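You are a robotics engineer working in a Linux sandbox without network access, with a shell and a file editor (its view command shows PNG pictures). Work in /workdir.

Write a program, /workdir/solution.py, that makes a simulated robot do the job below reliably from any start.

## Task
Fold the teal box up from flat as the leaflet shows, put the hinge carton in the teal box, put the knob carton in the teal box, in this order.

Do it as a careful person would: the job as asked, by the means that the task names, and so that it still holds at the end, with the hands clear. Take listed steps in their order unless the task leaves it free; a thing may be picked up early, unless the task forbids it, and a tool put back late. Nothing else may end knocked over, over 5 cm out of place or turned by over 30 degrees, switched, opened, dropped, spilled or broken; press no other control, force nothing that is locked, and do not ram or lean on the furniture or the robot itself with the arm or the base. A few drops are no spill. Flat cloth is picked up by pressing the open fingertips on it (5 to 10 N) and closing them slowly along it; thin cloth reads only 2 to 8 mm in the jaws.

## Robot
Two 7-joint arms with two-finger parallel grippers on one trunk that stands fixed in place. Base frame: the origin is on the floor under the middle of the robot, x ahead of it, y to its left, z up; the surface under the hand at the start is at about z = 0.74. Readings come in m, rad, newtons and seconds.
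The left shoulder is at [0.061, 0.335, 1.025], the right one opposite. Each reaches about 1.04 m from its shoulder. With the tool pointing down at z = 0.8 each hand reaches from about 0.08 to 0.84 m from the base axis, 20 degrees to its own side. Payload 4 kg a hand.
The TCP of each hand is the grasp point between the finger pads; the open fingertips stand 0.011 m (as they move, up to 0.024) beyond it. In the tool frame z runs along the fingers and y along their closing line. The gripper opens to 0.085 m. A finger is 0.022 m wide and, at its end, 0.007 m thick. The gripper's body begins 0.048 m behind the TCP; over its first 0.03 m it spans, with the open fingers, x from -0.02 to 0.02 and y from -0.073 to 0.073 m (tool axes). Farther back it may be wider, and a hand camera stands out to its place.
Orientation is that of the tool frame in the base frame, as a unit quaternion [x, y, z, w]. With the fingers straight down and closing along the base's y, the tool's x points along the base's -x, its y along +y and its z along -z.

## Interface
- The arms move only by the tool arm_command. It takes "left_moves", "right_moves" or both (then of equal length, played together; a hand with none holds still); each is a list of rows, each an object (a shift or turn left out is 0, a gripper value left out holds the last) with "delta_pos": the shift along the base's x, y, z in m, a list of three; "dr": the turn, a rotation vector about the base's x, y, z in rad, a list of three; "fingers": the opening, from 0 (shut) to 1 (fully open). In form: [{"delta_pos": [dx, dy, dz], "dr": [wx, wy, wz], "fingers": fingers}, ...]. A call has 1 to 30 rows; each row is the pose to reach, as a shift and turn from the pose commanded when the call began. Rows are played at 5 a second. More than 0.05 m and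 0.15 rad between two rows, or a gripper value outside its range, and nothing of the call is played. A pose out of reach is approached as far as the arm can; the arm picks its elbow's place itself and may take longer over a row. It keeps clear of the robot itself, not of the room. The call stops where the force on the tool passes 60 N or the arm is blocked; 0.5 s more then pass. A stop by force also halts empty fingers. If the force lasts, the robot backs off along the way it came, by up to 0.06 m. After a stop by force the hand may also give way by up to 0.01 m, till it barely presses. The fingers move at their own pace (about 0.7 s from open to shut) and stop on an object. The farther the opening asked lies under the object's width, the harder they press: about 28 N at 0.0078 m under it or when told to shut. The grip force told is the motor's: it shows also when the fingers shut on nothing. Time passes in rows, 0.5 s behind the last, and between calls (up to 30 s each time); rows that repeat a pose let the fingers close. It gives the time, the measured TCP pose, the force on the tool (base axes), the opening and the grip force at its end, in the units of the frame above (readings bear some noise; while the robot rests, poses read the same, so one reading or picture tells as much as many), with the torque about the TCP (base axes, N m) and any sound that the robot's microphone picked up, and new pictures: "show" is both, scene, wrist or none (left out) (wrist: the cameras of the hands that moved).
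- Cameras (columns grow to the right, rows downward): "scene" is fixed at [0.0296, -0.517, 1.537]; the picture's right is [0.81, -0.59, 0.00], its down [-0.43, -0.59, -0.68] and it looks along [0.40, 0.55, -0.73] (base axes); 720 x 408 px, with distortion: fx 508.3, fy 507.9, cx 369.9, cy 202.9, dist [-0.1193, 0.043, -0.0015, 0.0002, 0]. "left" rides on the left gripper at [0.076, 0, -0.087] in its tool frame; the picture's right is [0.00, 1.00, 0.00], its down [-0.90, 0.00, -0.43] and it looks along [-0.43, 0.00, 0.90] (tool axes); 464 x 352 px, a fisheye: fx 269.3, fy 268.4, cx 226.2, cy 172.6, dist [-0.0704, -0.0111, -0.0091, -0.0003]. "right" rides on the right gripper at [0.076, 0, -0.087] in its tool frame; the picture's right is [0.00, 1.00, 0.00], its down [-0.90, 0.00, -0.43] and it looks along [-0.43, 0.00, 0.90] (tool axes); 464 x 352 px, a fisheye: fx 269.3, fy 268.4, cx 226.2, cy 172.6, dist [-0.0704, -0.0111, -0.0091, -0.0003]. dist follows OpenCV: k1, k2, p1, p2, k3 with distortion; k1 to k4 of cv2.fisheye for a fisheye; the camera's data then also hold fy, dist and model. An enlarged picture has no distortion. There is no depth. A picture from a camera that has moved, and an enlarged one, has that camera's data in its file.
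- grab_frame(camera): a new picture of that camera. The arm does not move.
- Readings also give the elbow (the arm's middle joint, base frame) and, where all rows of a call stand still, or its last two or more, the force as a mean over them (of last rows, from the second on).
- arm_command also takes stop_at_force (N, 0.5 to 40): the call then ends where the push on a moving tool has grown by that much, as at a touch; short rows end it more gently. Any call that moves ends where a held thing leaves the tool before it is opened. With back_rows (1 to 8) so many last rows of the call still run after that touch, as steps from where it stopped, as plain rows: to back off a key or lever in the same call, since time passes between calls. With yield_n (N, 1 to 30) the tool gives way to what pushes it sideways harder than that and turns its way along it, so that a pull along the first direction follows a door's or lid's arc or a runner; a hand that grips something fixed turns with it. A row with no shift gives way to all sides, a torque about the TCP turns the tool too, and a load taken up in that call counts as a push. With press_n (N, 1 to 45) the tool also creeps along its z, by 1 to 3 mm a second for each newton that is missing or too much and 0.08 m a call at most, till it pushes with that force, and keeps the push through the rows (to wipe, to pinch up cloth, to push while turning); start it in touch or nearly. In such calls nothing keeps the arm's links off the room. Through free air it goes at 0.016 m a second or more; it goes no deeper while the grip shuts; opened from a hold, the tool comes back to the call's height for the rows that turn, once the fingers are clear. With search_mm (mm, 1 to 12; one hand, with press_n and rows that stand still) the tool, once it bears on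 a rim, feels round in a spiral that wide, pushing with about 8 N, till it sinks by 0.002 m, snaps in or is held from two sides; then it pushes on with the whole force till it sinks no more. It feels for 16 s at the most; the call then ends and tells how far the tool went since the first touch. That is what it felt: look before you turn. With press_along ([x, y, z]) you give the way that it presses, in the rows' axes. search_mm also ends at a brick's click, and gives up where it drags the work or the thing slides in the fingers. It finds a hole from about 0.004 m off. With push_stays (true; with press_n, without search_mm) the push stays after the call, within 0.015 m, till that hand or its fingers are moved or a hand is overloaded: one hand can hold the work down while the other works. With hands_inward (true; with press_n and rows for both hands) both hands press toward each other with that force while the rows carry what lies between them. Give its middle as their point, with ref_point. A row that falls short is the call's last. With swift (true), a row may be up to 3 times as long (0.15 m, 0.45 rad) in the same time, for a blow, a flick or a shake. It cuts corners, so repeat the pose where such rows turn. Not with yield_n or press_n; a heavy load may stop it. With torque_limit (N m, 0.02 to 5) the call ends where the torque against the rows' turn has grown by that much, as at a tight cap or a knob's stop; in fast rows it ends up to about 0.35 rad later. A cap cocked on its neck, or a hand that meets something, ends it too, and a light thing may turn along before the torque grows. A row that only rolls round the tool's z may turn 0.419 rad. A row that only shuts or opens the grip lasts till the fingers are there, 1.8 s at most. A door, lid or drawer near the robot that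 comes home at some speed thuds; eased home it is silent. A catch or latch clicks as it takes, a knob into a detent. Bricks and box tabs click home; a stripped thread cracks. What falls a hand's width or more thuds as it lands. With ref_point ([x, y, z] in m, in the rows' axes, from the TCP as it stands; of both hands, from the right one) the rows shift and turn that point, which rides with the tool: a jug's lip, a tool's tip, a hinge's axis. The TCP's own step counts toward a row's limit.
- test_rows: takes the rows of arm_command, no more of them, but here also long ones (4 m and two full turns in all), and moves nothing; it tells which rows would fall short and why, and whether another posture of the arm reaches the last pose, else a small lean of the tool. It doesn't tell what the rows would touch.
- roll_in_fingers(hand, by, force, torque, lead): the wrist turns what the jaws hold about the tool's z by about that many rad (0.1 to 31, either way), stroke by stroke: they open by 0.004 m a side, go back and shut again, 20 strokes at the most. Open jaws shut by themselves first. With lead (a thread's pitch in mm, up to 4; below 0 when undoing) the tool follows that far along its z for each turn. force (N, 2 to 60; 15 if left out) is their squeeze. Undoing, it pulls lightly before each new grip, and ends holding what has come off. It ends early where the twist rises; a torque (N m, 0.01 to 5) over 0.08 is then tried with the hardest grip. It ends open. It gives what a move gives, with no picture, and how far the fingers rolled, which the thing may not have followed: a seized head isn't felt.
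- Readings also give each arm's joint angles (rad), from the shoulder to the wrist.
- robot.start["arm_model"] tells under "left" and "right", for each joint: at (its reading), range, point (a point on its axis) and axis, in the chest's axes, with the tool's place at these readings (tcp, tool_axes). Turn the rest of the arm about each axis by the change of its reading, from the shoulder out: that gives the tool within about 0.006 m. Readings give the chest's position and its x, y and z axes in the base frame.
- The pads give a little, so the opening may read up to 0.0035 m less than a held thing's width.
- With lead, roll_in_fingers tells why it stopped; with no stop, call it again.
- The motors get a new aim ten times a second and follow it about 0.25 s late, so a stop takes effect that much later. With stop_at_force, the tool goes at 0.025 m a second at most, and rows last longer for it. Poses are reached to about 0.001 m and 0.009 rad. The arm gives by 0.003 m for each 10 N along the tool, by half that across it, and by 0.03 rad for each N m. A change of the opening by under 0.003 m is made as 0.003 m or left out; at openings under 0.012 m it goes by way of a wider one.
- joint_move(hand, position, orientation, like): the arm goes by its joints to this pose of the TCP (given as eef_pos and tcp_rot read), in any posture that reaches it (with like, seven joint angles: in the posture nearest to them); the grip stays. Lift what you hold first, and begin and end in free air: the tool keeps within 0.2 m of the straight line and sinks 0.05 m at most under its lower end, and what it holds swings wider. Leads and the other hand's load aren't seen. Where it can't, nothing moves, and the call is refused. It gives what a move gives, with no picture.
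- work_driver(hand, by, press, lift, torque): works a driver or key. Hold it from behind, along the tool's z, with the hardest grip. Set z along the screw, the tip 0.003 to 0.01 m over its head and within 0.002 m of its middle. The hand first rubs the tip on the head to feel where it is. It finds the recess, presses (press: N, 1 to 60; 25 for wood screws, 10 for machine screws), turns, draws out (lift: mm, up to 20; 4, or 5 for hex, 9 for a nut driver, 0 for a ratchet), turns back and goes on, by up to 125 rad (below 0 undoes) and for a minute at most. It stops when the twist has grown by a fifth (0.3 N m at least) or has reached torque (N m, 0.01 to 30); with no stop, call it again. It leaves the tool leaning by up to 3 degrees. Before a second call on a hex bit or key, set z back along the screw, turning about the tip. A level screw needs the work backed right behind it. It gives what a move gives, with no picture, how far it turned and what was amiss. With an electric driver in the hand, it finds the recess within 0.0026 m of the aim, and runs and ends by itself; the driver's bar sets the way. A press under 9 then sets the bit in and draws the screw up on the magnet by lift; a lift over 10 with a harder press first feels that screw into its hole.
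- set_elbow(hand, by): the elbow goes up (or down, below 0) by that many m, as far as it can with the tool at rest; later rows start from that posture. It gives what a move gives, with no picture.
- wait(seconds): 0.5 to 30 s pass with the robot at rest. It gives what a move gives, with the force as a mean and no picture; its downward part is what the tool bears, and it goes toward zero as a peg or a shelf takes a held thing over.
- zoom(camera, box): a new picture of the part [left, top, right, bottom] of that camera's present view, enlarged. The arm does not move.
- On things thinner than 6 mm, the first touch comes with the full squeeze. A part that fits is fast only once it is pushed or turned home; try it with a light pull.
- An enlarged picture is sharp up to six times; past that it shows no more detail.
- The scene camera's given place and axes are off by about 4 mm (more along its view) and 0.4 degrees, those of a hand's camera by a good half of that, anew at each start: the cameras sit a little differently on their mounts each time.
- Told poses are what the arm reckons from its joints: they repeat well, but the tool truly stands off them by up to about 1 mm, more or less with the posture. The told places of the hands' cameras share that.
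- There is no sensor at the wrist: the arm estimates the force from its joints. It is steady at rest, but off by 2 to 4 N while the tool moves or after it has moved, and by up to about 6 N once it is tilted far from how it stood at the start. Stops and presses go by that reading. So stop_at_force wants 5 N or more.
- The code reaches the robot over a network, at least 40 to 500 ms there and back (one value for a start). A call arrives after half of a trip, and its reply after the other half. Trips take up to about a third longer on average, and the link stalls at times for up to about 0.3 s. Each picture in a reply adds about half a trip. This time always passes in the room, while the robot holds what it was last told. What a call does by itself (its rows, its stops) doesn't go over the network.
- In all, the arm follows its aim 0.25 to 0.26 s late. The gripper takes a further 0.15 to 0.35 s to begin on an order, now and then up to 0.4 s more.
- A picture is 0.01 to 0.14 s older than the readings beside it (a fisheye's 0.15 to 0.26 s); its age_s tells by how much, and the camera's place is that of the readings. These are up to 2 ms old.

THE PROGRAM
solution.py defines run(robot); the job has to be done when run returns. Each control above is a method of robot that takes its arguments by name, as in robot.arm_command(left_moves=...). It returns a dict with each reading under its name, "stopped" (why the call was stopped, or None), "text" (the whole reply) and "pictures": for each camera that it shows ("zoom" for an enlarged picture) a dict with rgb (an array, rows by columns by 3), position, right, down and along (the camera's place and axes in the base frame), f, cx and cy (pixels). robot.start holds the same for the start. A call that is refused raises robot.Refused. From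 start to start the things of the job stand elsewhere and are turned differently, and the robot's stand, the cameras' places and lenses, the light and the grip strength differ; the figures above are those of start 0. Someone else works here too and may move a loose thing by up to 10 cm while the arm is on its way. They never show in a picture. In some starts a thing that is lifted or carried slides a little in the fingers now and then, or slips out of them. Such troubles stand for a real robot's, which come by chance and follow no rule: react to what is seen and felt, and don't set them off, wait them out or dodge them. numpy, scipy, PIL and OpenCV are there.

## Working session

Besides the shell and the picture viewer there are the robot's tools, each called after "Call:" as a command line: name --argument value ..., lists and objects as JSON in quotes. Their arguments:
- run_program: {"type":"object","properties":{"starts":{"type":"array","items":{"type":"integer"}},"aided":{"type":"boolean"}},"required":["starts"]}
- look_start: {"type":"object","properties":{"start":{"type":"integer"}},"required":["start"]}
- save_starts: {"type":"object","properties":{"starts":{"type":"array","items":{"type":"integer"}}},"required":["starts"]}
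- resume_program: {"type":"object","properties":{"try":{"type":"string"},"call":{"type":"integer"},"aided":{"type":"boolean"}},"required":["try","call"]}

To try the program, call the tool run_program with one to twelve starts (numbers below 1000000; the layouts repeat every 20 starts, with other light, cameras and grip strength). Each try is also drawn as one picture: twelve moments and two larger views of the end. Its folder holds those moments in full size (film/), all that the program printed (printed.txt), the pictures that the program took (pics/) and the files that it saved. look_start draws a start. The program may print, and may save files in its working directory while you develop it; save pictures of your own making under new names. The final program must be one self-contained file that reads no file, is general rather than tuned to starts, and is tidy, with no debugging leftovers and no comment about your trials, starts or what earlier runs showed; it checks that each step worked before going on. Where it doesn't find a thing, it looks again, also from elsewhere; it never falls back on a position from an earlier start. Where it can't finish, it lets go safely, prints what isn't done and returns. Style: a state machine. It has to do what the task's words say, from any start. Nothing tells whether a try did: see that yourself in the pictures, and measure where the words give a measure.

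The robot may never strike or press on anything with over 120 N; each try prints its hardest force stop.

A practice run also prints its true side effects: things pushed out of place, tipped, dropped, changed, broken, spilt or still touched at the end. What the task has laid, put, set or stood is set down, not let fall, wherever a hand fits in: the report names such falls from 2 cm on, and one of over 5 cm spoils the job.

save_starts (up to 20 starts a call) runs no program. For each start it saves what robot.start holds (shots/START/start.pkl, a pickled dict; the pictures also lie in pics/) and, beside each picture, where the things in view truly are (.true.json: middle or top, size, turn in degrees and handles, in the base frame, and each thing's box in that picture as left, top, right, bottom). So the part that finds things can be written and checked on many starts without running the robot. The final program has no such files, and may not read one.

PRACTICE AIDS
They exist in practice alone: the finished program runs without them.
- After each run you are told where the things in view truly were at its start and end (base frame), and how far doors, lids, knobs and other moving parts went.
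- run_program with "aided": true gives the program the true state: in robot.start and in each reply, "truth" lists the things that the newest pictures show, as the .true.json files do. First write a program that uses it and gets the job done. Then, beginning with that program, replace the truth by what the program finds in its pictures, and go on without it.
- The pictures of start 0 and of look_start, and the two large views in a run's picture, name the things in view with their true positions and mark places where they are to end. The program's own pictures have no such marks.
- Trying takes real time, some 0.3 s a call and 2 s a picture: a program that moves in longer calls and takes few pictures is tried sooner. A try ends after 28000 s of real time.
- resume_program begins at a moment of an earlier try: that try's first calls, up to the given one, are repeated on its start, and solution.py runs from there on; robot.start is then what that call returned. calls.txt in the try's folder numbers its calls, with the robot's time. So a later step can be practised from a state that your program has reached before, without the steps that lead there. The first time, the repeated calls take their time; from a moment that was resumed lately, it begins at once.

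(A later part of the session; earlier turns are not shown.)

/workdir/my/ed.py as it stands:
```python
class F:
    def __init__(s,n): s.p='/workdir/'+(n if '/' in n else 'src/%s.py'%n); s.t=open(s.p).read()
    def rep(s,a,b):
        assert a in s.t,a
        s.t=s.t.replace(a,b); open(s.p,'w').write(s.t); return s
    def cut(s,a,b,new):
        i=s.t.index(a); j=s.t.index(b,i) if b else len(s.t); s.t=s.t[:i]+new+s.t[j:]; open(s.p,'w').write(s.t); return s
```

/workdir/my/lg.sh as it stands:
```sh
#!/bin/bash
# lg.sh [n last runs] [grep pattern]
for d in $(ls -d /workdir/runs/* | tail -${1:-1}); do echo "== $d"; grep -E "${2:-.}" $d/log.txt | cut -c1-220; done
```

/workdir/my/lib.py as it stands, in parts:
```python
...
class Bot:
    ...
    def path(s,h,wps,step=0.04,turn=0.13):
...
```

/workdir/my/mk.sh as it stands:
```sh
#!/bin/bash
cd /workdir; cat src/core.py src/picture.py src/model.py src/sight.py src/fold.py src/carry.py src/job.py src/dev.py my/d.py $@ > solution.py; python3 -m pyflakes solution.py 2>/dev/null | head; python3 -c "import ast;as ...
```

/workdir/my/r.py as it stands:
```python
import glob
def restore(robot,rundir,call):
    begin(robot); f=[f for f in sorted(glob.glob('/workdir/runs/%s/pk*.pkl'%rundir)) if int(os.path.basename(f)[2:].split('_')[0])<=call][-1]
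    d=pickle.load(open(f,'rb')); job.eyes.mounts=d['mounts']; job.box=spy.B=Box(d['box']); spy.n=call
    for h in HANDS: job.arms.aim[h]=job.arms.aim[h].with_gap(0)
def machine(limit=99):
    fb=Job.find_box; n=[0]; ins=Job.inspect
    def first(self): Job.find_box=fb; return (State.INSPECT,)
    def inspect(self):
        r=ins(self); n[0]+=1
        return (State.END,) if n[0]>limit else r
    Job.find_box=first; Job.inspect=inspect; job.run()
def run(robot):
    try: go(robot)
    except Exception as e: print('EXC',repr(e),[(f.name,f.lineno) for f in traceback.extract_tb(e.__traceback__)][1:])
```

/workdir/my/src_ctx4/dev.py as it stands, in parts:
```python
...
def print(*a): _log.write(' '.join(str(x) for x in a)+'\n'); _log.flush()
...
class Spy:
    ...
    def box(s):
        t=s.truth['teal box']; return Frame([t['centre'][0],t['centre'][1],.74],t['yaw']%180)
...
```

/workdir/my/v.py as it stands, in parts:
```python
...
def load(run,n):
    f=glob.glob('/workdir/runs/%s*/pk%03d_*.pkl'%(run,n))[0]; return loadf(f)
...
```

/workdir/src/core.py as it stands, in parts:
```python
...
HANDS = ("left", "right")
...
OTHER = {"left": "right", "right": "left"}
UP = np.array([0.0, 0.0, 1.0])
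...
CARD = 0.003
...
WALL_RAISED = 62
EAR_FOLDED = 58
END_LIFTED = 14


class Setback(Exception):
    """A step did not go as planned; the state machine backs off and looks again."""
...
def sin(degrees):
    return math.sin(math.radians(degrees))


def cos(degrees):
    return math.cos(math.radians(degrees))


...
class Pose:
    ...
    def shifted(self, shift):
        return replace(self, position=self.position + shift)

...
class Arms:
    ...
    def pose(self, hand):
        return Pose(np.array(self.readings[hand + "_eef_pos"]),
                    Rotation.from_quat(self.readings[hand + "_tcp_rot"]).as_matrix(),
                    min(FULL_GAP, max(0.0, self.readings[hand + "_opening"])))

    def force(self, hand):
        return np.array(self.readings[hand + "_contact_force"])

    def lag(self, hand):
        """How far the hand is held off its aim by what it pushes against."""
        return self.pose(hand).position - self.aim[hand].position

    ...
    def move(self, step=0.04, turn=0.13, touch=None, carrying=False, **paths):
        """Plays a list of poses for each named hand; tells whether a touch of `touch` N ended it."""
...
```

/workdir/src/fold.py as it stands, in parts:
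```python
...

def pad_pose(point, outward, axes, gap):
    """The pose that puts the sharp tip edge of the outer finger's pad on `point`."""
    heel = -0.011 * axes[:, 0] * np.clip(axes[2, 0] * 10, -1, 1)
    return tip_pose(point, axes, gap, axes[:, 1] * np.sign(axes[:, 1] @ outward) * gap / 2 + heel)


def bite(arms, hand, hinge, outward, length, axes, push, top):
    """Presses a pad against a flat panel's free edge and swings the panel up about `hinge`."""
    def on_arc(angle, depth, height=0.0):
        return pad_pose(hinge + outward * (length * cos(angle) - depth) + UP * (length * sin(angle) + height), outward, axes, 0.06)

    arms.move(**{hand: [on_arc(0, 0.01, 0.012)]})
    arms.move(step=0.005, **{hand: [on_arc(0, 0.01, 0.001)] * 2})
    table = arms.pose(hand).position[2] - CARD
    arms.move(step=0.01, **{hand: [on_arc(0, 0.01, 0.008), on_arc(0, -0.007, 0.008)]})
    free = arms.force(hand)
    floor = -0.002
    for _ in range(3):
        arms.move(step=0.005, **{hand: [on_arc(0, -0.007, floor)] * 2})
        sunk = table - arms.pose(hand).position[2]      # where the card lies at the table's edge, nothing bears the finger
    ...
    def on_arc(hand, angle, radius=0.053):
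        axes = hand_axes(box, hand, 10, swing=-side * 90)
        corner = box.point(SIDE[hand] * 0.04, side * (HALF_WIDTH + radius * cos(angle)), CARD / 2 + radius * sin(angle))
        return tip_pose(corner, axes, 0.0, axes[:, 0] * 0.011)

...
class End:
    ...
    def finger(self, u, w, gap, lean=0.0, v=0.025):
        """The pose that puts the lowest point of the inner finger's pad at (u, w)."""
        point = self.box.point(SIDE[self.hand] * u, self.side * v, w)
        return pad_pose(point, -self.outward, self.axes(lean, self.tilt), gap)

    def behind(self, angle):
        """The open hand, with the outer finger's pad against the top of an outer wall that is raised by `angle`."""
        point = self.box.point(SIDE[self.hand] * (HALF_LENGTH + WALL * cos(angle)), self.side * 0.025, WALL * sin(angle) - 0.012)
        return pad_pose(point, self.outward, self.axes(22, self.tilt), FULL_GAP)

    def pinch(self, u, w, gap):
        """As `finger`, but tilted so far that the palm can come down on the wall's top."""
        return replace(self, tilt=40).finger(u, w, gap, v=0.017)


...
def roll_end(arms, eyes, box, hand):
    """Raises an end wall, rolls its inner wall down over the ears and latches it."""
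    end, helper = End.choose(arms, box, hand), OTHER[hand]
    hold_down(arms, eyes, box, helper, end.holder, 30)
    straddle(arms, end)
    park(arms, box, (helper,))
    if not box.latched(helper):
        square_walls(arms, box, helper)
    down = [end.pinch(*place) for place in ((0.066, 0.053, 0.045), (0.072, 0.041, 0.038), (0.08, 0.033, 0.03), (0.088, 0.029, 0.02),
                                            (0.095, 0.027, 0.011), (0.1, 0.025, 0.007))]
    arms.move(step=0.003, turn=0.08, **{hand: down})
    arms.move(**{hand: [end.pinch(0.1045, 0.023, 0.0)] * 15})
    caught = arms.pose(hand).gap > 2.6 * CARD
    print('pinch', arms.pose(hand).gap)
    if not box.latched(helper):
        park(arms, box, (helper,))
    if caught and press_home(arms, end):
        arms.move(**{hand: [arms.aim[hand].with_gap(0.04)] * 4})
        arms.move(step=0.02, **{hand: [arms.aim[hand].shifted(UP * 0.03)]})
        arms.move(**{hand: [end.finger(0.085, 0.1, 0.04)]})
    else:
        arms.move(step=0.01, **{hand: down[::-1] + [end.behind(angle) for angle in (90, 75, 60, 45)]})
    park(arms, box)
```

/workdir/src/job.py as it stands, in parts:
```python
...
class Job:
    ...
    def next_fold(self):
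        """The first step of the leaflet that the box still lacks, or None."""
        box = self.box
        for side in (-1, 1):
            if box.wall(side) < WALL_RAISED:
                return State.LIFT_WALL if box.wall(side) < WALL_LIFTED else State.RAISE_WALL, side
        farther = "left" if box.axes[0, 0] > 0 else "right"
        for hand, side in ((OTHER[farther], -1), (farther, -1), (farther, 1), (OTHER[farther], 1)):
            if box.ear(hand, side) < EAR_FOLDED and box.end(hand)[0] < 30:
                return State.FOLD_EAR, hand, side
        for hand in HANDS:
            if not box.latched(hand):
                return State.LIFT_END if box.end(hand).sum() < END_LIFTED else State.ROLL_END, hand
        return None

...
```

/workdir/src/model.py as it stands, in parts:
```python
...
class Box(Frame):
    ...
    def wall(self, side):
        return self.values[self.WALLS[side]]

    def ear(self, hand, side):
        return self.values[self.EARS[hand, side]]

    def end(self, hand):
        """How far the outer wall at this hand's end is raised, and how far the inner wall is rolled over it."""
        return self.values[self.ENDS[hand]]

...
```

```bash
cd /workdir && my/lg.sh | cut -c1-150
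```

```text
== /workdir/runs/057_start0
  see#221 m0.000 [ 1.  -1.4  0.2] 76 77/0 94 91 94 94 0 30 2 -3
end -1 10
[241.  10.   0.] ang [-0.   0.4 30.8] B [171.5   1.5] edge [230.   32.9] s=58 F [3.  1.1 1. ] [74.9 77.6]
[229.  22.   0.] ang [-0.   5.  46.9] B [171.5   1.5] edge [215.6  49.7] s=47 F [1.  0.4 0.4] [74.9 77.6]
[214.  28.   0.] ang [ 0.   9.2 60.7] B [171.5   1.5] edge [199.   59.4] s=36 F [0.7 0.3 0.7] [74.9 77.6]
[207.1  33.5   0. ] ang [ 2.7 10.4 63.4] B [171.4   4.5] edge [192.2  64.9] s=34 F [-0.6 -0.6  0. ] [74.9 77.6]
[197.6  47.7   0. ] ang [11.1 10.4 62.5] B [170.3  13.7] edge [183.   76.4] s=33 F [-1.1  1.3 -2.4] [74.9 77.6]
[186.   59.6   0. ] ang [18.  11.2 63.7] B [168.4  21.1] edge [171.3  84.9] s=34 F [ 0.2  1.8 -1. ] [74.9 77.6]
[172.9  68.9   0. ] ang [25.4 11.7 67.6] B [165.4  28.7] edge [155.4  91.4] s=34 F [ 0.2  2.3 -1.8] [74.9 77.6]
[160.   77.9   0. ] ang [32.4 11.3 69.3] B [161.6  35.5] edge [142.9  95.9] s=37 F [0.  2.3 0.5] [74.9 77.6]
[138.3  86.9   0. ] ang [43.1 10.8 72.3] B [154.4  44.9] edge [122.6  99.2] s=41 F [-0.6  2.1  0.1] [74.9 77.6]
[115.  90.   0.] ang [54.2 10.7 76.2] B [145.1  53. ] edge [100.9  97.2] s=45 F [-0.6  0.4 -0.1] [74.9 77.6]
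[112.  88.  30.] ang [55.2 10.5 79.1] B [144.2  53.6] edge [97.6 94.7] s=45 F [-1.   1.1  0.6] [74.9 77.6]
[110.  86.  60.] ang [54.1 10.  83.6] B [145.2  52.9] edge [97.1 91.4] s=47 F [-2.4  1.3  1.7] [74.9 77.6]
[106.  82.  72.] ang [53.7  9.8 90.2] B [145.6  52.7] edge [94.4 85.6] s=49 F [-1.   0.7  1.8] [74.9 77.6]
[100.  77.  60.] ang [55.4  9.9 96. ] B [144.1  53.8] edge [89.6 79.3] s=50 F [-1.   0.3  0.4] [74.9 77.6]
[95. 75. 50.] ang [60.3  8.9 97.4] B [139.5  56.7] edge [83. 77.] s=48 F [-0.7  1.5  0.4] [74.9 77.6]
[85. 72. 48.] ang [70.4  8.6 96.6] B [129.3  61.3] edge [70.3 72.6] s=46 F [-0.3  0.9 -0.2] [74.9 77.6]
[75. 69. 47.] ang [79.8  7.9 94.3] B [119.2  64. ] edge [59.1 68.7] s=45 F [-1.8  0.6  0.7] [74.9 77.6]
[64. 66. 48.] ang [89.6  6.9 90.5] B [108.4  65. ] edge [47.6 64.4] s=44 F [-1.1  0.2  1.9] [74.9 77.6]
[66. 55. 45.] ang [ 90.    9.2 102.2] B [108.  65.] edge [50.6 49.6] s=44 F [-1.7  0.2  1.4] [75.  77.6]
```

```bash
cd /workdir && python3 - <<'EOF'
import sys; sys.path.insert(0,'my')
from ed import F
f=F('fold')
f.cut("        arms.move(step=0.005, **{hand: [end.finger(u, w, 0.0, v=0.0) for u, w in ((0.241","    else:\n        over = [end.behind",
"""        arms.move(step=0.005, **{hand: [end.finger(u, w, 0.0, v=0.0) for u, w in ((0.241, 0.01), (0.229, 0.022), (0.214, 0.028))]})
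        arc = [(a, np.interp(a, (20, 50), (0.098, 0.09))) for a in range(20, 95, 5)]
        arms.move(**{hand: [end.finger(0.115 + radius * cos(a), radius * sin(a), 0.0, v=0.025 * (a - 20) / 70) for a, radius in arc]})
        over = [end.finger(*place) for place in STRADDLE]
""")
f.rep("""        over = [end.behind(angle) for angle in np.linspace(raised, 90, 8)]
""","""        over = [end.behind(angle) for angle in np.linspace(raised, 90, 8)] + [end.finger(0.066, 0.072, 0.06, 15)]
""")
f.rep("""over + [end.finger(0.066, 0.072, 0.06, 15), end.finger(0.064, 0.066, 0.048, 15),
                                          end.finger(0.066, 0.055, 0.045, 10)]})""","""over + [end.finger(0.064, 0.066, 0.048, 15), end.finger(0.066, 0.055, 0.045, 10)]})""")
f.rep("end.finger(0.11, 0.1, 0.075, 15), end.finger(0.064","end.finger(0.106, 0.082, 0.072, 22), end.finger(0.064")
f.rep("""    down = [end.pinch(*place) for place in ((0.066, 0.053, 0.045), (0.072, 0.041, 0.038), (0.08, 0.033, 0.03), (0.088, 0.029, 0.02),
                                            (0.095, 0.027, 0.011), (0.1, 0.025, 0.007))]
""","""    down = [end.pinch(*place) for place in ROLL]
""")
f.t=f.t.replace("\n\ndef hand_axes(","""

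# Ways of the inner fingertip at an end of the box: u, w, the opening and the hand's lean.
STRADDLE = ((0.114, 0.089, 0.015, 4), (0.112, 0.088, 0.03, 8), (0.111, 0.087, 0.045, 12), (0.11, 0.086, 0.06, 16),
            (0.108, 0.084, 0.072, 19), (0.106, 0.082, 0.072, 22), (0.103, 0.079, 0.068, 22), (0.1, 0.077, 0.06, 22),
            (0.095, 0.075, 0.05, 22), (0.085, 0.072, 0.048, 20), (0.075, 0.069, 0.047, 17))
ROLL = ((0.066, 0.053, 0.045), (0.072, 0.041, 0.038), (0.08, 0.033, 0.03), (0.088, 0.029, 0.02), (0.095, 0.027, 0.011),
        (0.1, 0.025, 0.007))


def hand_axes(""",1)
f.cut("    arms.move(step=0.01, **{hand: [on_arc(0, 0.01, 0.008), on_arc(0, -0.007, 0.008)]})","    floor += max(0.0, arms.lag",
"""    arms.move(step=0.01, **{hand: [on_arc(0, 0.01, 0.008), on_arc(0, -0.007, 0.008)]})
    free = arms.force(hand)
    floor = -0.002
    for _ in range(3):
        arms.move(step=0.005, **{hand: [on_arc(0, -0.007, height) for height in (0.008, 0.008, floor, floor)]})
        sunk = table - arms.pose(hand).position[2]      # where the card lies at the table's edge, nothing bears the finger
        print('sunk %.1f lag %.1f' % (sunk * 1000, arms.lag(hand)[2] * 1000))
        if sunk < 0.0005:
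            break
        floor += sunk + 0.0005
""")
EOF
grep -E "LIFT_WALL|sunk|Could" runs/050_start17/log.txt; grep -n "see#" runs/050_start17/log.txt | head -8
```

```text
#27 LIFT_WALL -1
sunk -0.4 lag 1.9
#71 LIFT_WALL 1
sunk 0.9 lag 0.8
sunk 0.9 lag -0.9
sunk -2.0 lag 0.3
Could not lift a long wall: the finger missed the card's edge
#94 LIFT_WALL 1
sunk 0.9 lag 0.7
sunk 1.3 lag -1.4
sunk -1.8 lag -0.4
Could not lift a long wall: the finger missed the card's edge
#117 LIFT_WALL 1
sunk 1.4 lag 0.3
sunk -0.8 lag 0.3
sunk -0.3 lag 1.7
sunk -0.2 lag 2.1
2:  see#13 m0.000 [3.7 1.8 0.3] -5 0 5/0 3 7/0 -4 0 2 4 -8/0
5:  see#27 m0.000 [2.3 0.1 0.1] -4 0 1 0 0 2 1 -3 2 -2
8:  see#50 m0.000 [2.4 0.2 0.1] 17 0 2 0 3 1 0 0 0 2
10:  see#71 m0.000 [2.4 0.  0.2] 84 0 -1 1 -1 1 0 0 0 0
18:  see#94 m0.000 [ 2.2 -0.4  0.2] 82 0 -1 1 -1 1 0 -1 2 -3
26:  see#117 m0.000 [1.7 0.3 0.1] 81 0 -1 1 -1 1 0 -1 0 1
31:  see#141 m0.000 [2.2 0.3 0.1] 81 19 -1 -1 -1 -1 1 -1 0 1
33:  see#159 m0.000 [ 2.4 -0.5  0.2] 81 84 -1 -7 -1 -7 1 -3 2 -2
```

```bash
cd /workdir && cat > my/g.py <<'EOF'
def go(robot):
    restore(robot,'050_start17',71); spy.verbose=True; machine(1)
EOF
my/mk.sh my/r.py my/g.py
```

```text
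(no output)
```

Call:
resume_program --try "050_start17" --call 71 --aided true

```text
start 17: the program ran to its end; ended at 182 s after 24 calls; force stops 0; side effects: none; picture: runs/058_start17/film.png
truly, at the start (base frame, m): teal box middle [0.388, 0.079, 0.741], turned -87.0 degrees; hinge carton middle [0.492, 0.415, 0.754], turned 117.0 degrees; teal box inside top [0.392, 0.079, 0.743], turned -87.0 degrees; knob carton middle [0.549, -0.208, 0.754], turned 1.0 degrees; teal box left inner wall middle [0.377, 0.288, 0.741], turned to 0.0 degrees (shut 90.0, open 0.0); teal box left back ear middle [0.478, 0.219, 0.741], turned to 0.0 degrees (shut 90.0, open 0.0); teal box left wall top middle [0.379, 0.254, 0.741], turned to 0.0 degrees (shut 90.0, open 0.0); leaflet middle [0.711, 0.206, 0.873], turned -83.0 degrees; teal box left outer wall middle [0.381, 0.219, 0.741], turned to 0.0 degrees (shut 90.0, open 0.0); teal box right inner wall middle [0.399, -0.13, 0.741], turned to 0.0 degrees (shut 90.0, open 0.0); teal box right wall top middle [0.397, -0.095, 0.741], turned to 0.0 degrees (shut 90.0, open 0.0); teal box right outer wall middle [0.395, -0.061, 0.741], turned to 0.0 degrees (shut 90.0, open 0.0); teal box right back ear middle [0.492, -0.051, 0.741], turned to 0.0 degrees (shut 90.0, open 0.0); teal box right front ear middle [0.298, -0.061, 0.741], turned to 0.0 degrees (shut 90.0, open 0.0); teal box left front ear middle [0.284, 0.209, 0.741], turned to 0.0 degrees (shut 90.0, open 0.0); teal box back wall middle [0.486, 0.084, 0.741], turned to 0.0 degrees (shut 90.0, open 0.0)
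truly, at the end (base frame, m): teal box middle [0.388, 0.079, 0.741], turned -87.0 degrees; hinge carton middle [0.492, 0.415, 0.754], turned 117.0 degrees; teal box inside top [0.392, 0.079, 0.743], turned -87.0 degrees; knob carton middle [0.549, -0.208, 0.754], turned 1.0 degrees; teal box right back ear middle [0.467, -0.052, 0.771], turned to -1.1 degrees (shut 90.0, open 0.0); teal box left back ear middle [0.452, 0.217, 0.771], turned to -1.1 degrees (shut 90.0, open 0.0); teal box right wall top middle [0.397, -0.096, 0.742], turned to -0.0 degrees (shut 90.0, open 0.0); teal box left wall top middle [0.379, 0.253, 0.742], turned to -0.0 degrees (shut 90.0, open 0.0); teal box right outer wall middle [0.395, -0.061, 0.742], turned to 0.0 degrees (shut 90.0, open 0.0); teal box left outer wall middle [0.381, 0.219, 0.742], turned to 0.0 degrees (shut 90.0, open 0.0); teal box right inner wall middle [0.399, -0.13, 0.742], turned to -0.0 degrees (shut 90.0, open 0.0); teal box left inner wall middle [0.377, 0.288, 0.742], turned to -0.0 degrees (shut 90.0, open 0.0); teal box left front ear middle [0.284, 0.208, 0.742], turned to 0.1 degrees (shut 90.0, open 0.0); teal box right front ear middle [0.298, -0.061, 0.742], turned to 0.1 degrees (shut 90.0, open 0.0); teal box back wall middle [0.459, 0.083, 0.773], turned to 81.2 degrees (shut 90.0, open 0.0); teal box front wall middle [0.29, 0.074, 0.741], turned to -0.0 degrees (shut 90.0, open 0.0)
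truly, parts that move: teal box left inner wall turns from 90 (shut) to 0 (open) degrees: 0 at the start, 0 to 0 on the way, -0 at the end; teal box left back ear turns from 90 (shut) to 0 (open) degrees: 0 at the start, -14.6 to 0 on the way, -1.1 at the end; teal box left wall top turns from 90 (shut) to 0 (open) degrees: 0 at the start, 0 to 0 on the way, -0 at the end; teal box left outer wall turns from 90 (shut) to 0 (open) degrees: 0 at the start, 0 to 0 on the way, 0 at the end; teal box right inner wall turns from 90 (shut) to 0 (open) degrees: 0 at the start, 0 to 0 on the way, -0 at the end; teal box right wall top turns from 90 (shut) to 0 (open) degrees: 0 at the start, 0 to 0 on the way, -0 at the end; teal box right outer wall turns from 90 (shut) to 0 (open) degrees: 0 at the start, 0 to 0 on the way, 0 at the end; teal box right back ear turns from 90 (shut) to 0 (open) degrees: 0 at the start, -14.6 to 0 on the way, -1.1 at the end
```

```bash
cd /workdir && my/lg.sh | cut -c1-150
```

```text
== /workdir/runs/058_start17
  see#74 m0.000 [2.2 0.1 0.2] 84 0 -1 1 -1 1 0 1 0 1
#74 LIFT_WALL 1
#75 l:0,109,103.6 e0,1,0 F0,-1,0 o60.8 
#76 r:-15,-23,107.8 e1,-1,0 F-1,2,2 
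#77 r:-16,-22,17.0 e0,0,-1 F-2,1,2 
#78 r:-16,-22,6.5 e0,0,16 F-9,8,32 
#79 r:-16,-22,6.4 e3,-3,19 F-5,6,37 
#80 r:-16,-22,6.3 e4,-6,21 F-3,2,38 
  locate#82 off 3.5
#83 r:-16,-22,6.0 e4,-10,21 F-3,-3,37 
#84 l:0,91,15.1 e0,1,0 F-2,-1,0 o60.8 r:-16,-22,6.0 e4,-10,21 F-3,-3,36 
#85 l:0,91,6.2 e-1,1,2 F0,0,8 o60.8 r:-16,-22,6.0 e4,-10,21 F-3,-3,36 
#86 l:0,107,11.8 e-1,0,0 F-1,-2,0 o60.8 r:-16,-22,6.0 e4,-10,21 F-3,-3,36 
#87 l:0,108,3.2 e-1,1,2 F1,0,4 o60.8 r:-16,-22,6.0 e4,-10,21 F-3,-3,36 
sunk 0.0 lag 1.9
#88 l:0,82,6.1 e0,1,1 F2,1,2 o60.0 r:-16,-22,6.0 e4,-10,21 F-3,-3,36 
Could not lift a long wall: the finger missed the card's edge
#88 RECOVER
#89 l:-1,83,100.7 e-1,1,1 F2,-1,-1 o60.0 r:-16,-21,99.7 e0,0,0 F-2,1,-3 
#90 l:169,0,220.5 e0,0,0 F-1,1,-1 
#91 r:-170,0,219.6 e0,0,0 F-1,1,-1 
#92 l:169,0,220.4 e0,0,0 F-1,-2,1 r:-169,0,219.5 e0,0,-1 F-1,1,0 
  see#95 m0.000 [ 2.4 -0.2  0.1] 82 0 -1 1 -1 1 1 -1 1 -1
```

```bash
cd /workdir && python3 - <<'EOF'
import sys; sys.path.insert(0,'my')
from ed import F
f=F('fold')
f.cut("    arms.move(step=0.01, **{hand: [on_arc(0, 0.01, 0.008), on_arc(0, -0.007, 0.008)]})","    for _ in range(4):\n        missing",
"""    arms.move(step=0.01, **{hand: [on_arc(0, 0.01, 0.008), on_arc(0, -0.004, 0.008)]})
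    free = arms.force(hand)
    apart, floor = 0.004, -0.0035
    for _ in range(4):
        arms.move(step=0.005, **{hand: [on_arc(0, -apart, height) for height in (0.008, 0.008, floor, floor)]})
        sunk = table - arms.pose(hand).position[2]
        print('sunk %.1f lag %.1f' % (sunk * 1000, arms.lag(hand)[2] * 1000))
        if sunk < -0.0018:          # the finger is still on the card
            apart += 0.003
        elif sunk > 0.002:          # it is past the table's edge, where nothing bears it
            floor += sunk + 0.0003
        else:
            break
    borne, depth = arms.lag(hand)[2], 0.001 * push
    sliding, floor = floor + max(0.0, borne - 0.002), floor + max(0.0005, borne)
    arms.move(step=0.005, **{hand: [on_arc(0, -apart, sliding), on_arc(0, depth, sliding), on_arc(2, depth, floor)]})
""")
EOF
my/mk.sh my/r.py my/g.py
```

```text
(no output)
```

Call:
resume_program --try "050_start17" --call 71 --aided true

```text
start 17: the program ran to its end; ended at 186 s after 26 calls; force stops 0; side effects: none; picture: runs/059_start17/film.png
truly, at the start (base frame, m): teal box middle [0.388, 0.079, 0.741], turned -87.0 degrees; hinge carton middle [0.492, 0.415, 0.754], turned 117.0 degrees; teal box inside top [0.392, 0.079, 0.743], turned -87.0 degrees; knob carton middle [0.549, -0.208, 0.754], turned 1.0 degrees; teal box left inner wall middle [0.377, 0.288, 0.741], turned to 0.0 degrees (shut 90.0, open 0.0); teal box left back ear middle [0.478, 0.219, 0.741], turned to 0.0 degrees (shut 90.0, open 0.0); teal box left wall top middle [0.379, 0.254, 0.741], turned to 0.0 degrees (shut 90.0, open 0.0); leaflet middle [0.711, 0.206, 0.873], turned -83.0 degrees; teal box left outer wall middle [0.381, 0.219, 0.741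], turned to 0.0 degrees (shut 90.0, open 0.0); teal box right inner wall middle [0.399, -0.13, 0.741], turned to 0.0 degrees (shut 90.0, open 0.0); teal box right wall top middle [0.397, -0.095, 0.741], turned to 0.0 degrees (shut 90.0, open 0.0); teal box right outer wall middle [0.395, -0.061, 0.741], turned to 0.0 degrees (shut 90.0, open 0.0); teal box right back ear middle [0.492, -0.051, 0.741], turned to 0.0 degrees (shut 90.0, open 0.0); teal box right front ear middle [0.298, -0.061, 0.741], turned to 0.0 degrees (shut 90.0, open 0.0); teal box left front ear middle [0.284, 0.209, 0.741], turned to 0.0 degrees (shut 90.0, open 0.0); teal box back wall middle [0.486, 0.084, 0.741], turned to 0.0 degrees (shut 90.0, open 0.0)
truly, at the end (base frame, m): teal box middle [0.388, 0.079, 0.741], turned -87.0 degrees; hinge carton middle [0.492, 0.415, 0.754], turned 117.0 degrees; teal box inside top [0.392, 0.079, 0.743], turned -87.0 degrees; knob carton middle [0.549, -0.208, 0.754], turned 1.0 degrees; teal box right back ear middle [0.467, -0.052, 0.771], turned to -1.1 degrees (shut 90.0, open 0.0); teal box left back ear middle [0.453, 0.217, 0.771], turned to -1.1 degrees (shut 90.0, open 0.0); teal box right wall top middle [0.398, -0.096, 0.742], turned to -0.0 degrees (shut 90.0, open 0.0); teal box left wall top middle [0.379, 0.254, 0.742], turned to -0.0 degrees (shut 90.0, open 0.0); teal box right outer wall middle [0.396, -0.061, 0.742], turned to 0.0 degrees (shut 90.0, open 0.0); teal box left outer wall middle [0.381, 0.219, 0.742], turned to 0.0 degrees (shut 90.0, open 0.0); teal box right inner wall middle [0.399, -0.13, 0.742], turned to -0.0 degrees (shut 90.0, open 0.0); teal box left inner wall middle [0.377, 0.288, 0.742], turned to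 -0.0 degrees (shut 90.0, open 0.0); teal box right front ear middle [0.299, -0.061, 0.742], turned to 0.1 degrees (shut 90.0, open 0.0); teal box left front ear middle [0.284, 0.208, 0.742], turned to 0.1 degrees (shut 90.0, open 0.0); teal box back wall middle [0.459, 0.083, 0.773], turned to 81.4 degrees (shut 90.0, open 0.0); teal box front wall middle [0.29, 0.074, 0.742], turned to 0.0 degrees (shut 90.0, open 0.0)
truly, parts that move: teal box left inner wall turns from 90 (shut) to 0 (open) degrees: 0 at the start, 0 to 0 on the way, -0 at the end; teal box left back ear turns from 90 (shut) to 0 (open) degrees: 0 at the start, -1.1 to 0 on the way, -1.1 at the end; teal box left wall top turns from 90 (shut) to 0 (open) degrees: 0 at the start, 0 to 0 on the way, -0 at the end; teal box left outer wall turns from 90 (shut) to 0 (open) degrees: 0 at the start, 0 to 0 on the way, 0 at the end; teal box right inner wall turns from 90 (shut) to 0 (open) degrees: 0 at the start, 0 to 0 on the way, -0 at the end; teal box right wall top turns from 90 (shut) to 0 (open) degrees: 0 at the start, 0 to 0 on the way, -0 at the end; teal box right outer wall turns from 90 (shut) to 0 (open) degrees: 0 at the start, 0 to 0 on the way, 0 at the end; teal box right back ear turns from 90 (shut) to 0 (open) degrees: 0 at the start, -1.1 to 0 on the way, -1.1 at the end
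```

```bash
cd /workdir && my/lg.sh | cut -c1-150 | tail -n +10
```

```text
  locate#82 off 3.3
#83 r:-16,-22,6.2 e4,-10,21 F-3,-3,38 
#84 l:0,90,15.2 e0,1,0 F-1,0,1 o60.8 r:-16,-22,6.2 e4,-10,21 F-3,-3,38 
#85 l:0,90,6.3 e-1,1,2 F1,0,7 o60.8 r:-16,-22,6.2 e4,-10,21 F-3,-3,38 
#86 l:0,105,11.8 e-1,1,0 F-1,-3,-1 o60.8 r:-16,-22,6.2 e4,-10,21 F-3,-3,38 
#87 l:-1,106,3.1 e-1,2,3 F2,1,9 o61.6 r:-16,-22,6.2 e4,-10,21 F-3,-3,38 
sunk 0.4 lag 3.1
#88 l:-2,103,2.5 e-2,21,-3 F-4,35,-1 o63.8 r:-16,-22,6.2 e4,-10,21 F-3,-3,37 
#89 l:0,69,43.0 e0,1,1 F2,0,-2 o59.7 r:-16,-22,6.2 e4,-10,21 F-3,-3,38 
#90 l:0,102,43.1 e0,0,1 F0,0,-1 o59.7 r:-16,-22,6.2 e4,-10,21 F-3,-3,38 c34
#91 l:-1,102,100.6 e-1,1,1 F-1,-2,0 o59.7 r:-16,-21,100.3 e0,0,0 F-3,1,-2 
#92 l:169,0,221.2 e0,1,1 F0,-1,-2 
#93 r:-169,0,220.0 e0,0,0 F-2,1,0 
#94 l:169,0,220.9 e0,0,1 F0,-1,-1 r:-170,0,219.9 e-1,0,0 F-1,1,-1 
  see#97 m0.000 [ 2.8 -0.2  0.1] 82 0 -1 1 -1 1 0 0 1 -1
```

```bash
cd /workdir && python3 - <<'EOF'
import pickle,glob,cv2,numpy as np
fs=sorted(glob.glob('runs/059_start17/pk*.pkl')); print(fs)
ims=[]
for f in fs[:2]:
    d=pickle.load(open(f,'rb'))
    for p,_ in d['pics']: ims.append(cv2.resize(p['rgb'][:,:,::-1],None,fx=1.0,fy=1.0))
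s=cv2.imread('shots/17/pics/000_scene.png') if glob.glob('shots/17/pics/000_scene.png') else cv2.imread(glob.glob('shots/17/**/*scene*.png',recursive=True)[0])
top=np.hstack(ims[:3]); s=cv2.resize(s,(top.shape[1],int(top.shape[1]*408/720)))
cv2.imwrite('my/a.png',np.vstack([top,s]))
EOF
```

```text
['runs/059_start17/pk074_l_r.pkl', 'runs/059_start17/pk082_l.pkl', 'runs/059_start17/pk097_l_r.pkl']
```

View /workdir/my/a.png

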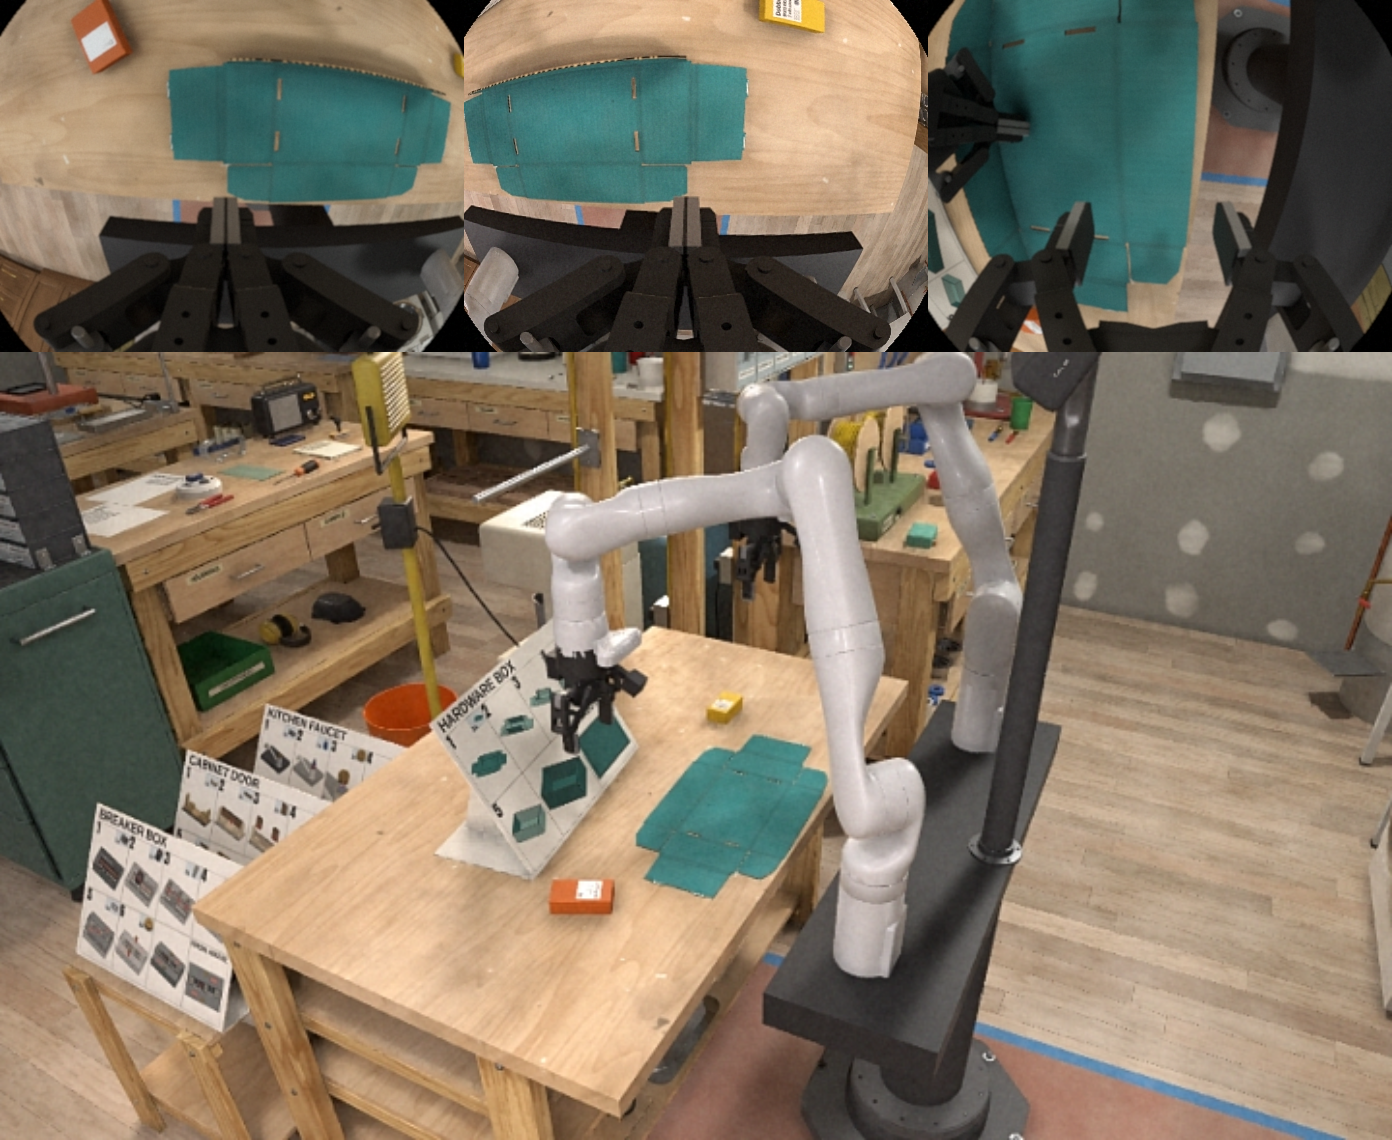

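```bash
cd /workdir && python3 - <<'EOF'
import sys; sys.path.insert(0,'my')
from ed import F
f=F('fold')
f.cut("    arms.move(**{hand: [on_arc(0, 0.01, 0.012)]})","    for _ in range(4):\n        missing",
"""    def feel(apart, floor):
        \"\"\"The height at which the finger comes to rest beside the edge.\"\"\"
        arms.move(**{hand: [arms.aim[hand].shifted(UP * 0.01), on_arc(0, -apart, 0.008)]})
        unloaded = arms.force(hand)
        arms.move(step=0.005, **{hand: [on_arc(0, -apart, floor)] * 2})
        return floor + arms.lag(hand)[2], unloaded

    arms.move(**{hand: [on_arc(0, -0.016, 0.012)]})
    table, _ = feel(0.016, -0.005)
    print('table %.1f' % (table * 1000))
    if table < -0.0028:
        draw_along(arms, OTHER[hand], -outward * 0.025)
        raise Setback("the card lay at the table's edge")
    for apart in (0.004, 0.007, 0.01):
        height, free = feel(apart, table - 0.002)
        print('height %.1f' % (height * 1000))
        if height < table + 0.6 * CARD:
            break
    depth, floor = 0.001 * push, table + 0.0003
    arms.move(step=0.005, **{hand: [on_arc(0, depth, table - 0.0015), on_arc(2, depth, floor)]})
""")
f.rep('''def pad_pose(''','''def draw_along(arms, hand, shift):
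    """The hand that pins the box eases its push and slides the box over the table."""
    eased = arms.aim[hand].shifted(arms.lag(hand) * 0.7)
    arms.move(step=0.005, **{hand: [eased, eased.shifted(shift)]})


def pad_pose(''')
EOF
sed -i 's/machine(1)/machine(2)/' my/g.py; my/mk.sh my/r.py my/g.py
```

```text
(no output)
```

Call:
resume_program --try "050_start17" --call 71 --aided true

```text
start 17: the program ran to its end; ended at 222 s after 47 calls; force stops 0; side effects: none; picture: runs/060_start17/film.png
truly, at the start (base frame, m): teal box middle [0.388, 0.079, 0.741], turned -87.0 degrees; hinge carton middle [0.492, 0.415, 0.754], turned 117.0 degrees; teal box inside top [0.392, 0.079, 0.743], turned -87.0 degrees; knob carton middle [0.549, -0.208, 0.754], turned 1.0 degrees; teal box left inner wall middle [0.377, 0.288, 0.741], turned to 0.0 degrees (shut 90.0, open 0.0); teal box left back ear middle [0.478, 0.219, 0.741], turned to 0.0 degrees (shut 90.0, open 0.0); teal box left wall top middle [0.379, 0.254, 0.741], turned to 0.0 degrees (shut 90.0, open 0.0); leaflet middle [0.711, 0.206, 0.873], turned -83.0 degrees; teal box left outer wall middle [0.381, 0.219, 0.741], turned to 0.0 degrees (shut 90.0, open 0.0); teal box right inner wall middle [0.399, -0.13, 0.741], turned to 0.0 degrees (shut 90.0, open 0.0); teal box right wall top middle [0.397, -0.095, 0.741], turned to 0.0 degrees (shut 90.0, open 0.0); teal box right outer wall middle [0.395, -0.061, 0.741], turned to 0.0 degrees (shut 90.0, open 0.0); teal box right back ear middle [0.492, -0.051, 0.741], turned to 0.0 degrees (shut 90.0, open 0.0); teal box right front ear middle [0.298, -0.061, 0.741], turned to 0.0 degrees (shut 90.0, open 0.0); teal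 box left front ear middle [0.284, 0.209, 0.741], turned to 0.0 degrees (shut 90.0, open 0.0); teal box back wall middle [0.486, 0.084, 0.741], turned to 0.0 degrees (shut 90.0, open 0.0)
truly, at the end (base frame, m): teal box middle [0.403, 0.08, 0.741], turned -87.0 degrees; hinge carton middle [0.492, 0.415, 0.754], turned 117.0 degrees; teal box inside top [0.407, 0.08, 0.743], turned -87.0 degrees; knob carton middle [0.549, -0.208, 0.754], turned 1.0 degrees; teal box right back ear middle [0.485, -0.051, 0.771], turned to -1.1 degrees (shut 90.0, open 0.0); teal box left back ear middle [0.471, 0.218, 0.771], turned to -1.1 degrees (shut 90.0, open 0.0); teal box right wall top middle [0.412, -0.095, 0.742], turned to -0.0 degrees (shut 90.0, open 0.0); teal box left wall top middle [0.394, 0.254, 0.742], turned to 0.0 degrees (shut 90.0, open 0.0); teal box right outer wall middle [0.41, -0.06, 0.742], turned to 0.1 degrees (shut 90.0, open 0.0); teal box left outer wall middle [0.396, 0.22, 0.742], turned to 0.1 degrees (shut 90.0, open 0.0); teal box right inner wall middle [0.414, -0.129, 0.742], turned to -0.0 degrees (shut 90.0, open 0.0); teal box left inner wall middle [0.392, 0.289, 0.742], turned to 0.0 degrees (shut 90.0, open 0.0); teal box left front ear middle [0.3, 0.209, 0.749], turned to 0.0 degrees (shut 90.0, open 0.0); teal box right front ear middle [0.314, -0.06, 0.749], turned to 0.0 degrees (shut 90.0, open 0.0); teal box back wall middle [0.478, 0.084, 0.772], turned to 74.6 degrees (shut 90.0, open 0.0); teal box front wall middle [0.306, 0.075, 0.749], turned to 13.9 degrees (shut 90.0, open 0.0)
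truly, parts that move: teal box left inner wall turns from 90 (shut) to 0 (open) degrees: 0 at the start, 0 to 0 on the way, 0 at the end; teal box left back ear turns from 90 (shut) to 0 (open) degrees: 0 at the start, -1.1 to 0 on the way, -1.1 at the end; teal box left wall top turns from 90 (shut) to 0 (open) degrees: 0 at the start, 0 to 0 on the way, 0 at the end; teal box left outer wall turns from 90 (shut) to 0 (open) degrees: 0 at the start, 0 to 0.1 on the way, 0.1 at the end; teal box right inner wall turns from 90 (shut) to 0 (open) degrees: 0 at the start, 0 to 0 on the way, -0 at the end; teal box right wall top turns from 90 (shut) to 0 (open) degrees: 0 at the start, 0 to 0 on the way, -0 at the end; teal box right outer wall turns from 90 (shut) to 0 (open) degrees: 0 at the start, 0 to 0.1 on the way, 0.1 at the end; teal box right back ear turns from 90 (shut) to 0 (open) degrees: 0 at the start, -1.1 to 0 on the way, -1.1 at the end
```

```bash
cd /workdir && my/lg.sh | cut -c1-130 | tail -n +10
```

```text
  locate#82 off 3.3
#83 r:-16,-22,6.2 e4,-9,21 F-3,-2,39 
#84 l:0,117,15.8 e-1,1,0 F1,0,1 o60.8 r:-16,-22,6.2 e4,-9,21 F-3,-2,38 
#85 l:0,117,11.8 e0,1,0 F0,1,0 o60.8 r:-16,-22,6.2 e4,-9,21 F-3,-2,39 
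#86 l:0,116,-0.6 e-1,1,1 F2,-1,5 o60.8 r:-16,-22,6.2 e4,-9,21 F-3,-2,39 
table -3.9
#87 r:-14,-40,6.8 e3,4,7 F-2,9,14 
Could not lift a long wall: the card lay at the table's edge
#87 RECOVER
#88 l:-1,117,100.2 e0,1,0 F0,0,-1 o60.8 r:-14,-40,99.9 e0,0,0 F0,2,0 
#89 l:169,0,220.7 e0,0,1 F1,0,-2 
#90 r:-170,0,220.1 e-1,0,0 F0,1,1 
#91 l:169,0,220.3 e-1,0,0 F0,0,-1 r:-169,0,219.8 e0,0,0 F-1,2,0 
  see#94 m0.000 [ 1.8  0.  -0. ] 75 0 -1 1 -1 1 0 0 0 0
#94 LIFT_WALL 1
#95 l:0,109,103.0 e-1,1,0 F2,0,1 o60.0 
#96 r:-16,-22,107.4 e0,0,0 F-1,2,1 
#97 r:-16,-22,17.1 e0,0,-1 F-1,0,1 
#98 r:-16,-23,6.7 e0,0,16 F-8,6,31 
#99 r:-16,-23,6.5 e3,-3,19 F-4,2,34 
#100 r:-16,-23,6.5 e4,-3,21 F-4,2,38 
  locate#102 off 3.3
#103 r:-16,-23,6.3 e4,-8,21 F-2,-3,36 
#104 l:0,116,15.3 e0,1,0 F2,0,0 o60.0 r:-16,-23,6.3 e4,-8,21 F-3,-3,37 
#105 l:0,116,10.8 e0,1,0 F2,1,2 o60.0 r:-16,-23,6.4 e4,-8,21 F-4,-3,37 
#106 l:0,119,0.9 e-1,3,3 F0,3,10 o60.8 r:-16,-23,6.4 e4,-8,21 F-3,-3,36 
table -2.4
#107 l:0,104,11.7 e0,1,1 F1,1,-1 o60.0 r:-16,-23,6.4 e4,-8,21 F-3,-3,36 
#108 l:0,107,2.6 e-1,3,4 F3,3,13 o61.2 r:-16,-23,6.4 e4,-8,21 F-3,-3,36 
height -0.8
#109 l:0,95,3.0 e0,13,-1 F1,23,6 o63.1 r:-17,-25,6.4 e3,-11,21 F-2,-6,34 
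#110 l:0,79,41.5 e1,11,1 F2,17,4 o62.7 r:-17,-26,6.0 e3,-12,21 F-2,-8,34 
#111 l:0,102,42.9 e0,1,1 F1,-2,-1 o60.4 r:-17,-26,6.0 e3,-12,21 F-2,-7,35 
#112 l:0,103,100.8 e-1,1,1 F1,1,-1 o60.4 r:-18,-26,100.2 e0,0,0 F0,1,-1 
#113 l:169,0,220.4 e-1,0,0 F0,0,0 
#114 r:-170,0,220.2 e0,0,0 F0,1,0 
#115 l:169,0,220.1 e0,0,0 F1,-1,-1 r:-170,0,220.0 e0,0,0 F0,-2,0 
  see#118 m0.000 [ 2.4 -0.4  0.1] 75 15 -1 0 -1 0 1 -1 0 0
```

```bash
cd /workdir && python3 - <<'EOF'
import sys; sys.path.insert(0,'my')
from ed import F
f=F('fold')
f.cut("    def feel(apart, floor):","    for _ in range(4):\n        missing",
"""    def feel(apart, floor):
        \"\"\"The height at which the finger comes to rest beside the edge, and the force it read before it touched.\"\"\"
        above = on_arc(0, -apart, 0.008)
        arms.move(**{hand: [arms.aim[hand].shifted(UP * max(0.0, above.position[2] - arms.aim[hand].position[2])), above]})
        unloaded = arms.force(hand)
        arms.move(step=0.005, **{hand: [on_arc(0, -apart, floor)] * 2})
        print('feel %.1f' % (1000 * (floor + arms.lag(hand)[2])))
        return floor + arms.lag(hand)[2], unloaded

    if feel(0.016, -0.005)[0] < -0.0028:
        draw_along(arms, OTHER[hand], -outward * 0.028)
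        raise Setback("the card lay at the table's edge")
    for apart in (0.004, 0.007, 0.01):
        table, free = feel(apart, -0.002)
        if table < 0.4 * CARD:
            break
    depth, floor = 0.001 * push, table + 0.0002
    arms.move(step=0.005, **{hand: [on_arc(0, depth, table - 0.0015), on_arc(2, depth, floor)]})
""")
f.rep("""    print('pinch', arms.pose(hand).gap)
""","""    print('pinch %.1f' % (arms.pose(hand).gap * 1000))
""")
j=F('job')
j.rep("""            if box.wall(side) < WALL_RAISED:
""","""            if box.wall(side) < WALL_RAISED and max(box.ear(hand, side) for hand in HANDS) < EAR_FOLDED:
""")
c=F('core')
c.rep("EAR_FOLDED = 58\n","EAR_FOLDED = 58\nEAR_CLEAR = 80            # below this an ear's lower edge lies on the end wall and blocks it\n")
j.rep("if box.ear(hand, side) < EAR_FOLDED and box.end(hand)[0] < 30:","if box.ear(hand, side) < EAR_CLEAR and box.end(hand)[0] < 30:")
EOF
grep -n "arc%d" src/fold.py; my/mk.sh
```

```text
(no output)
```

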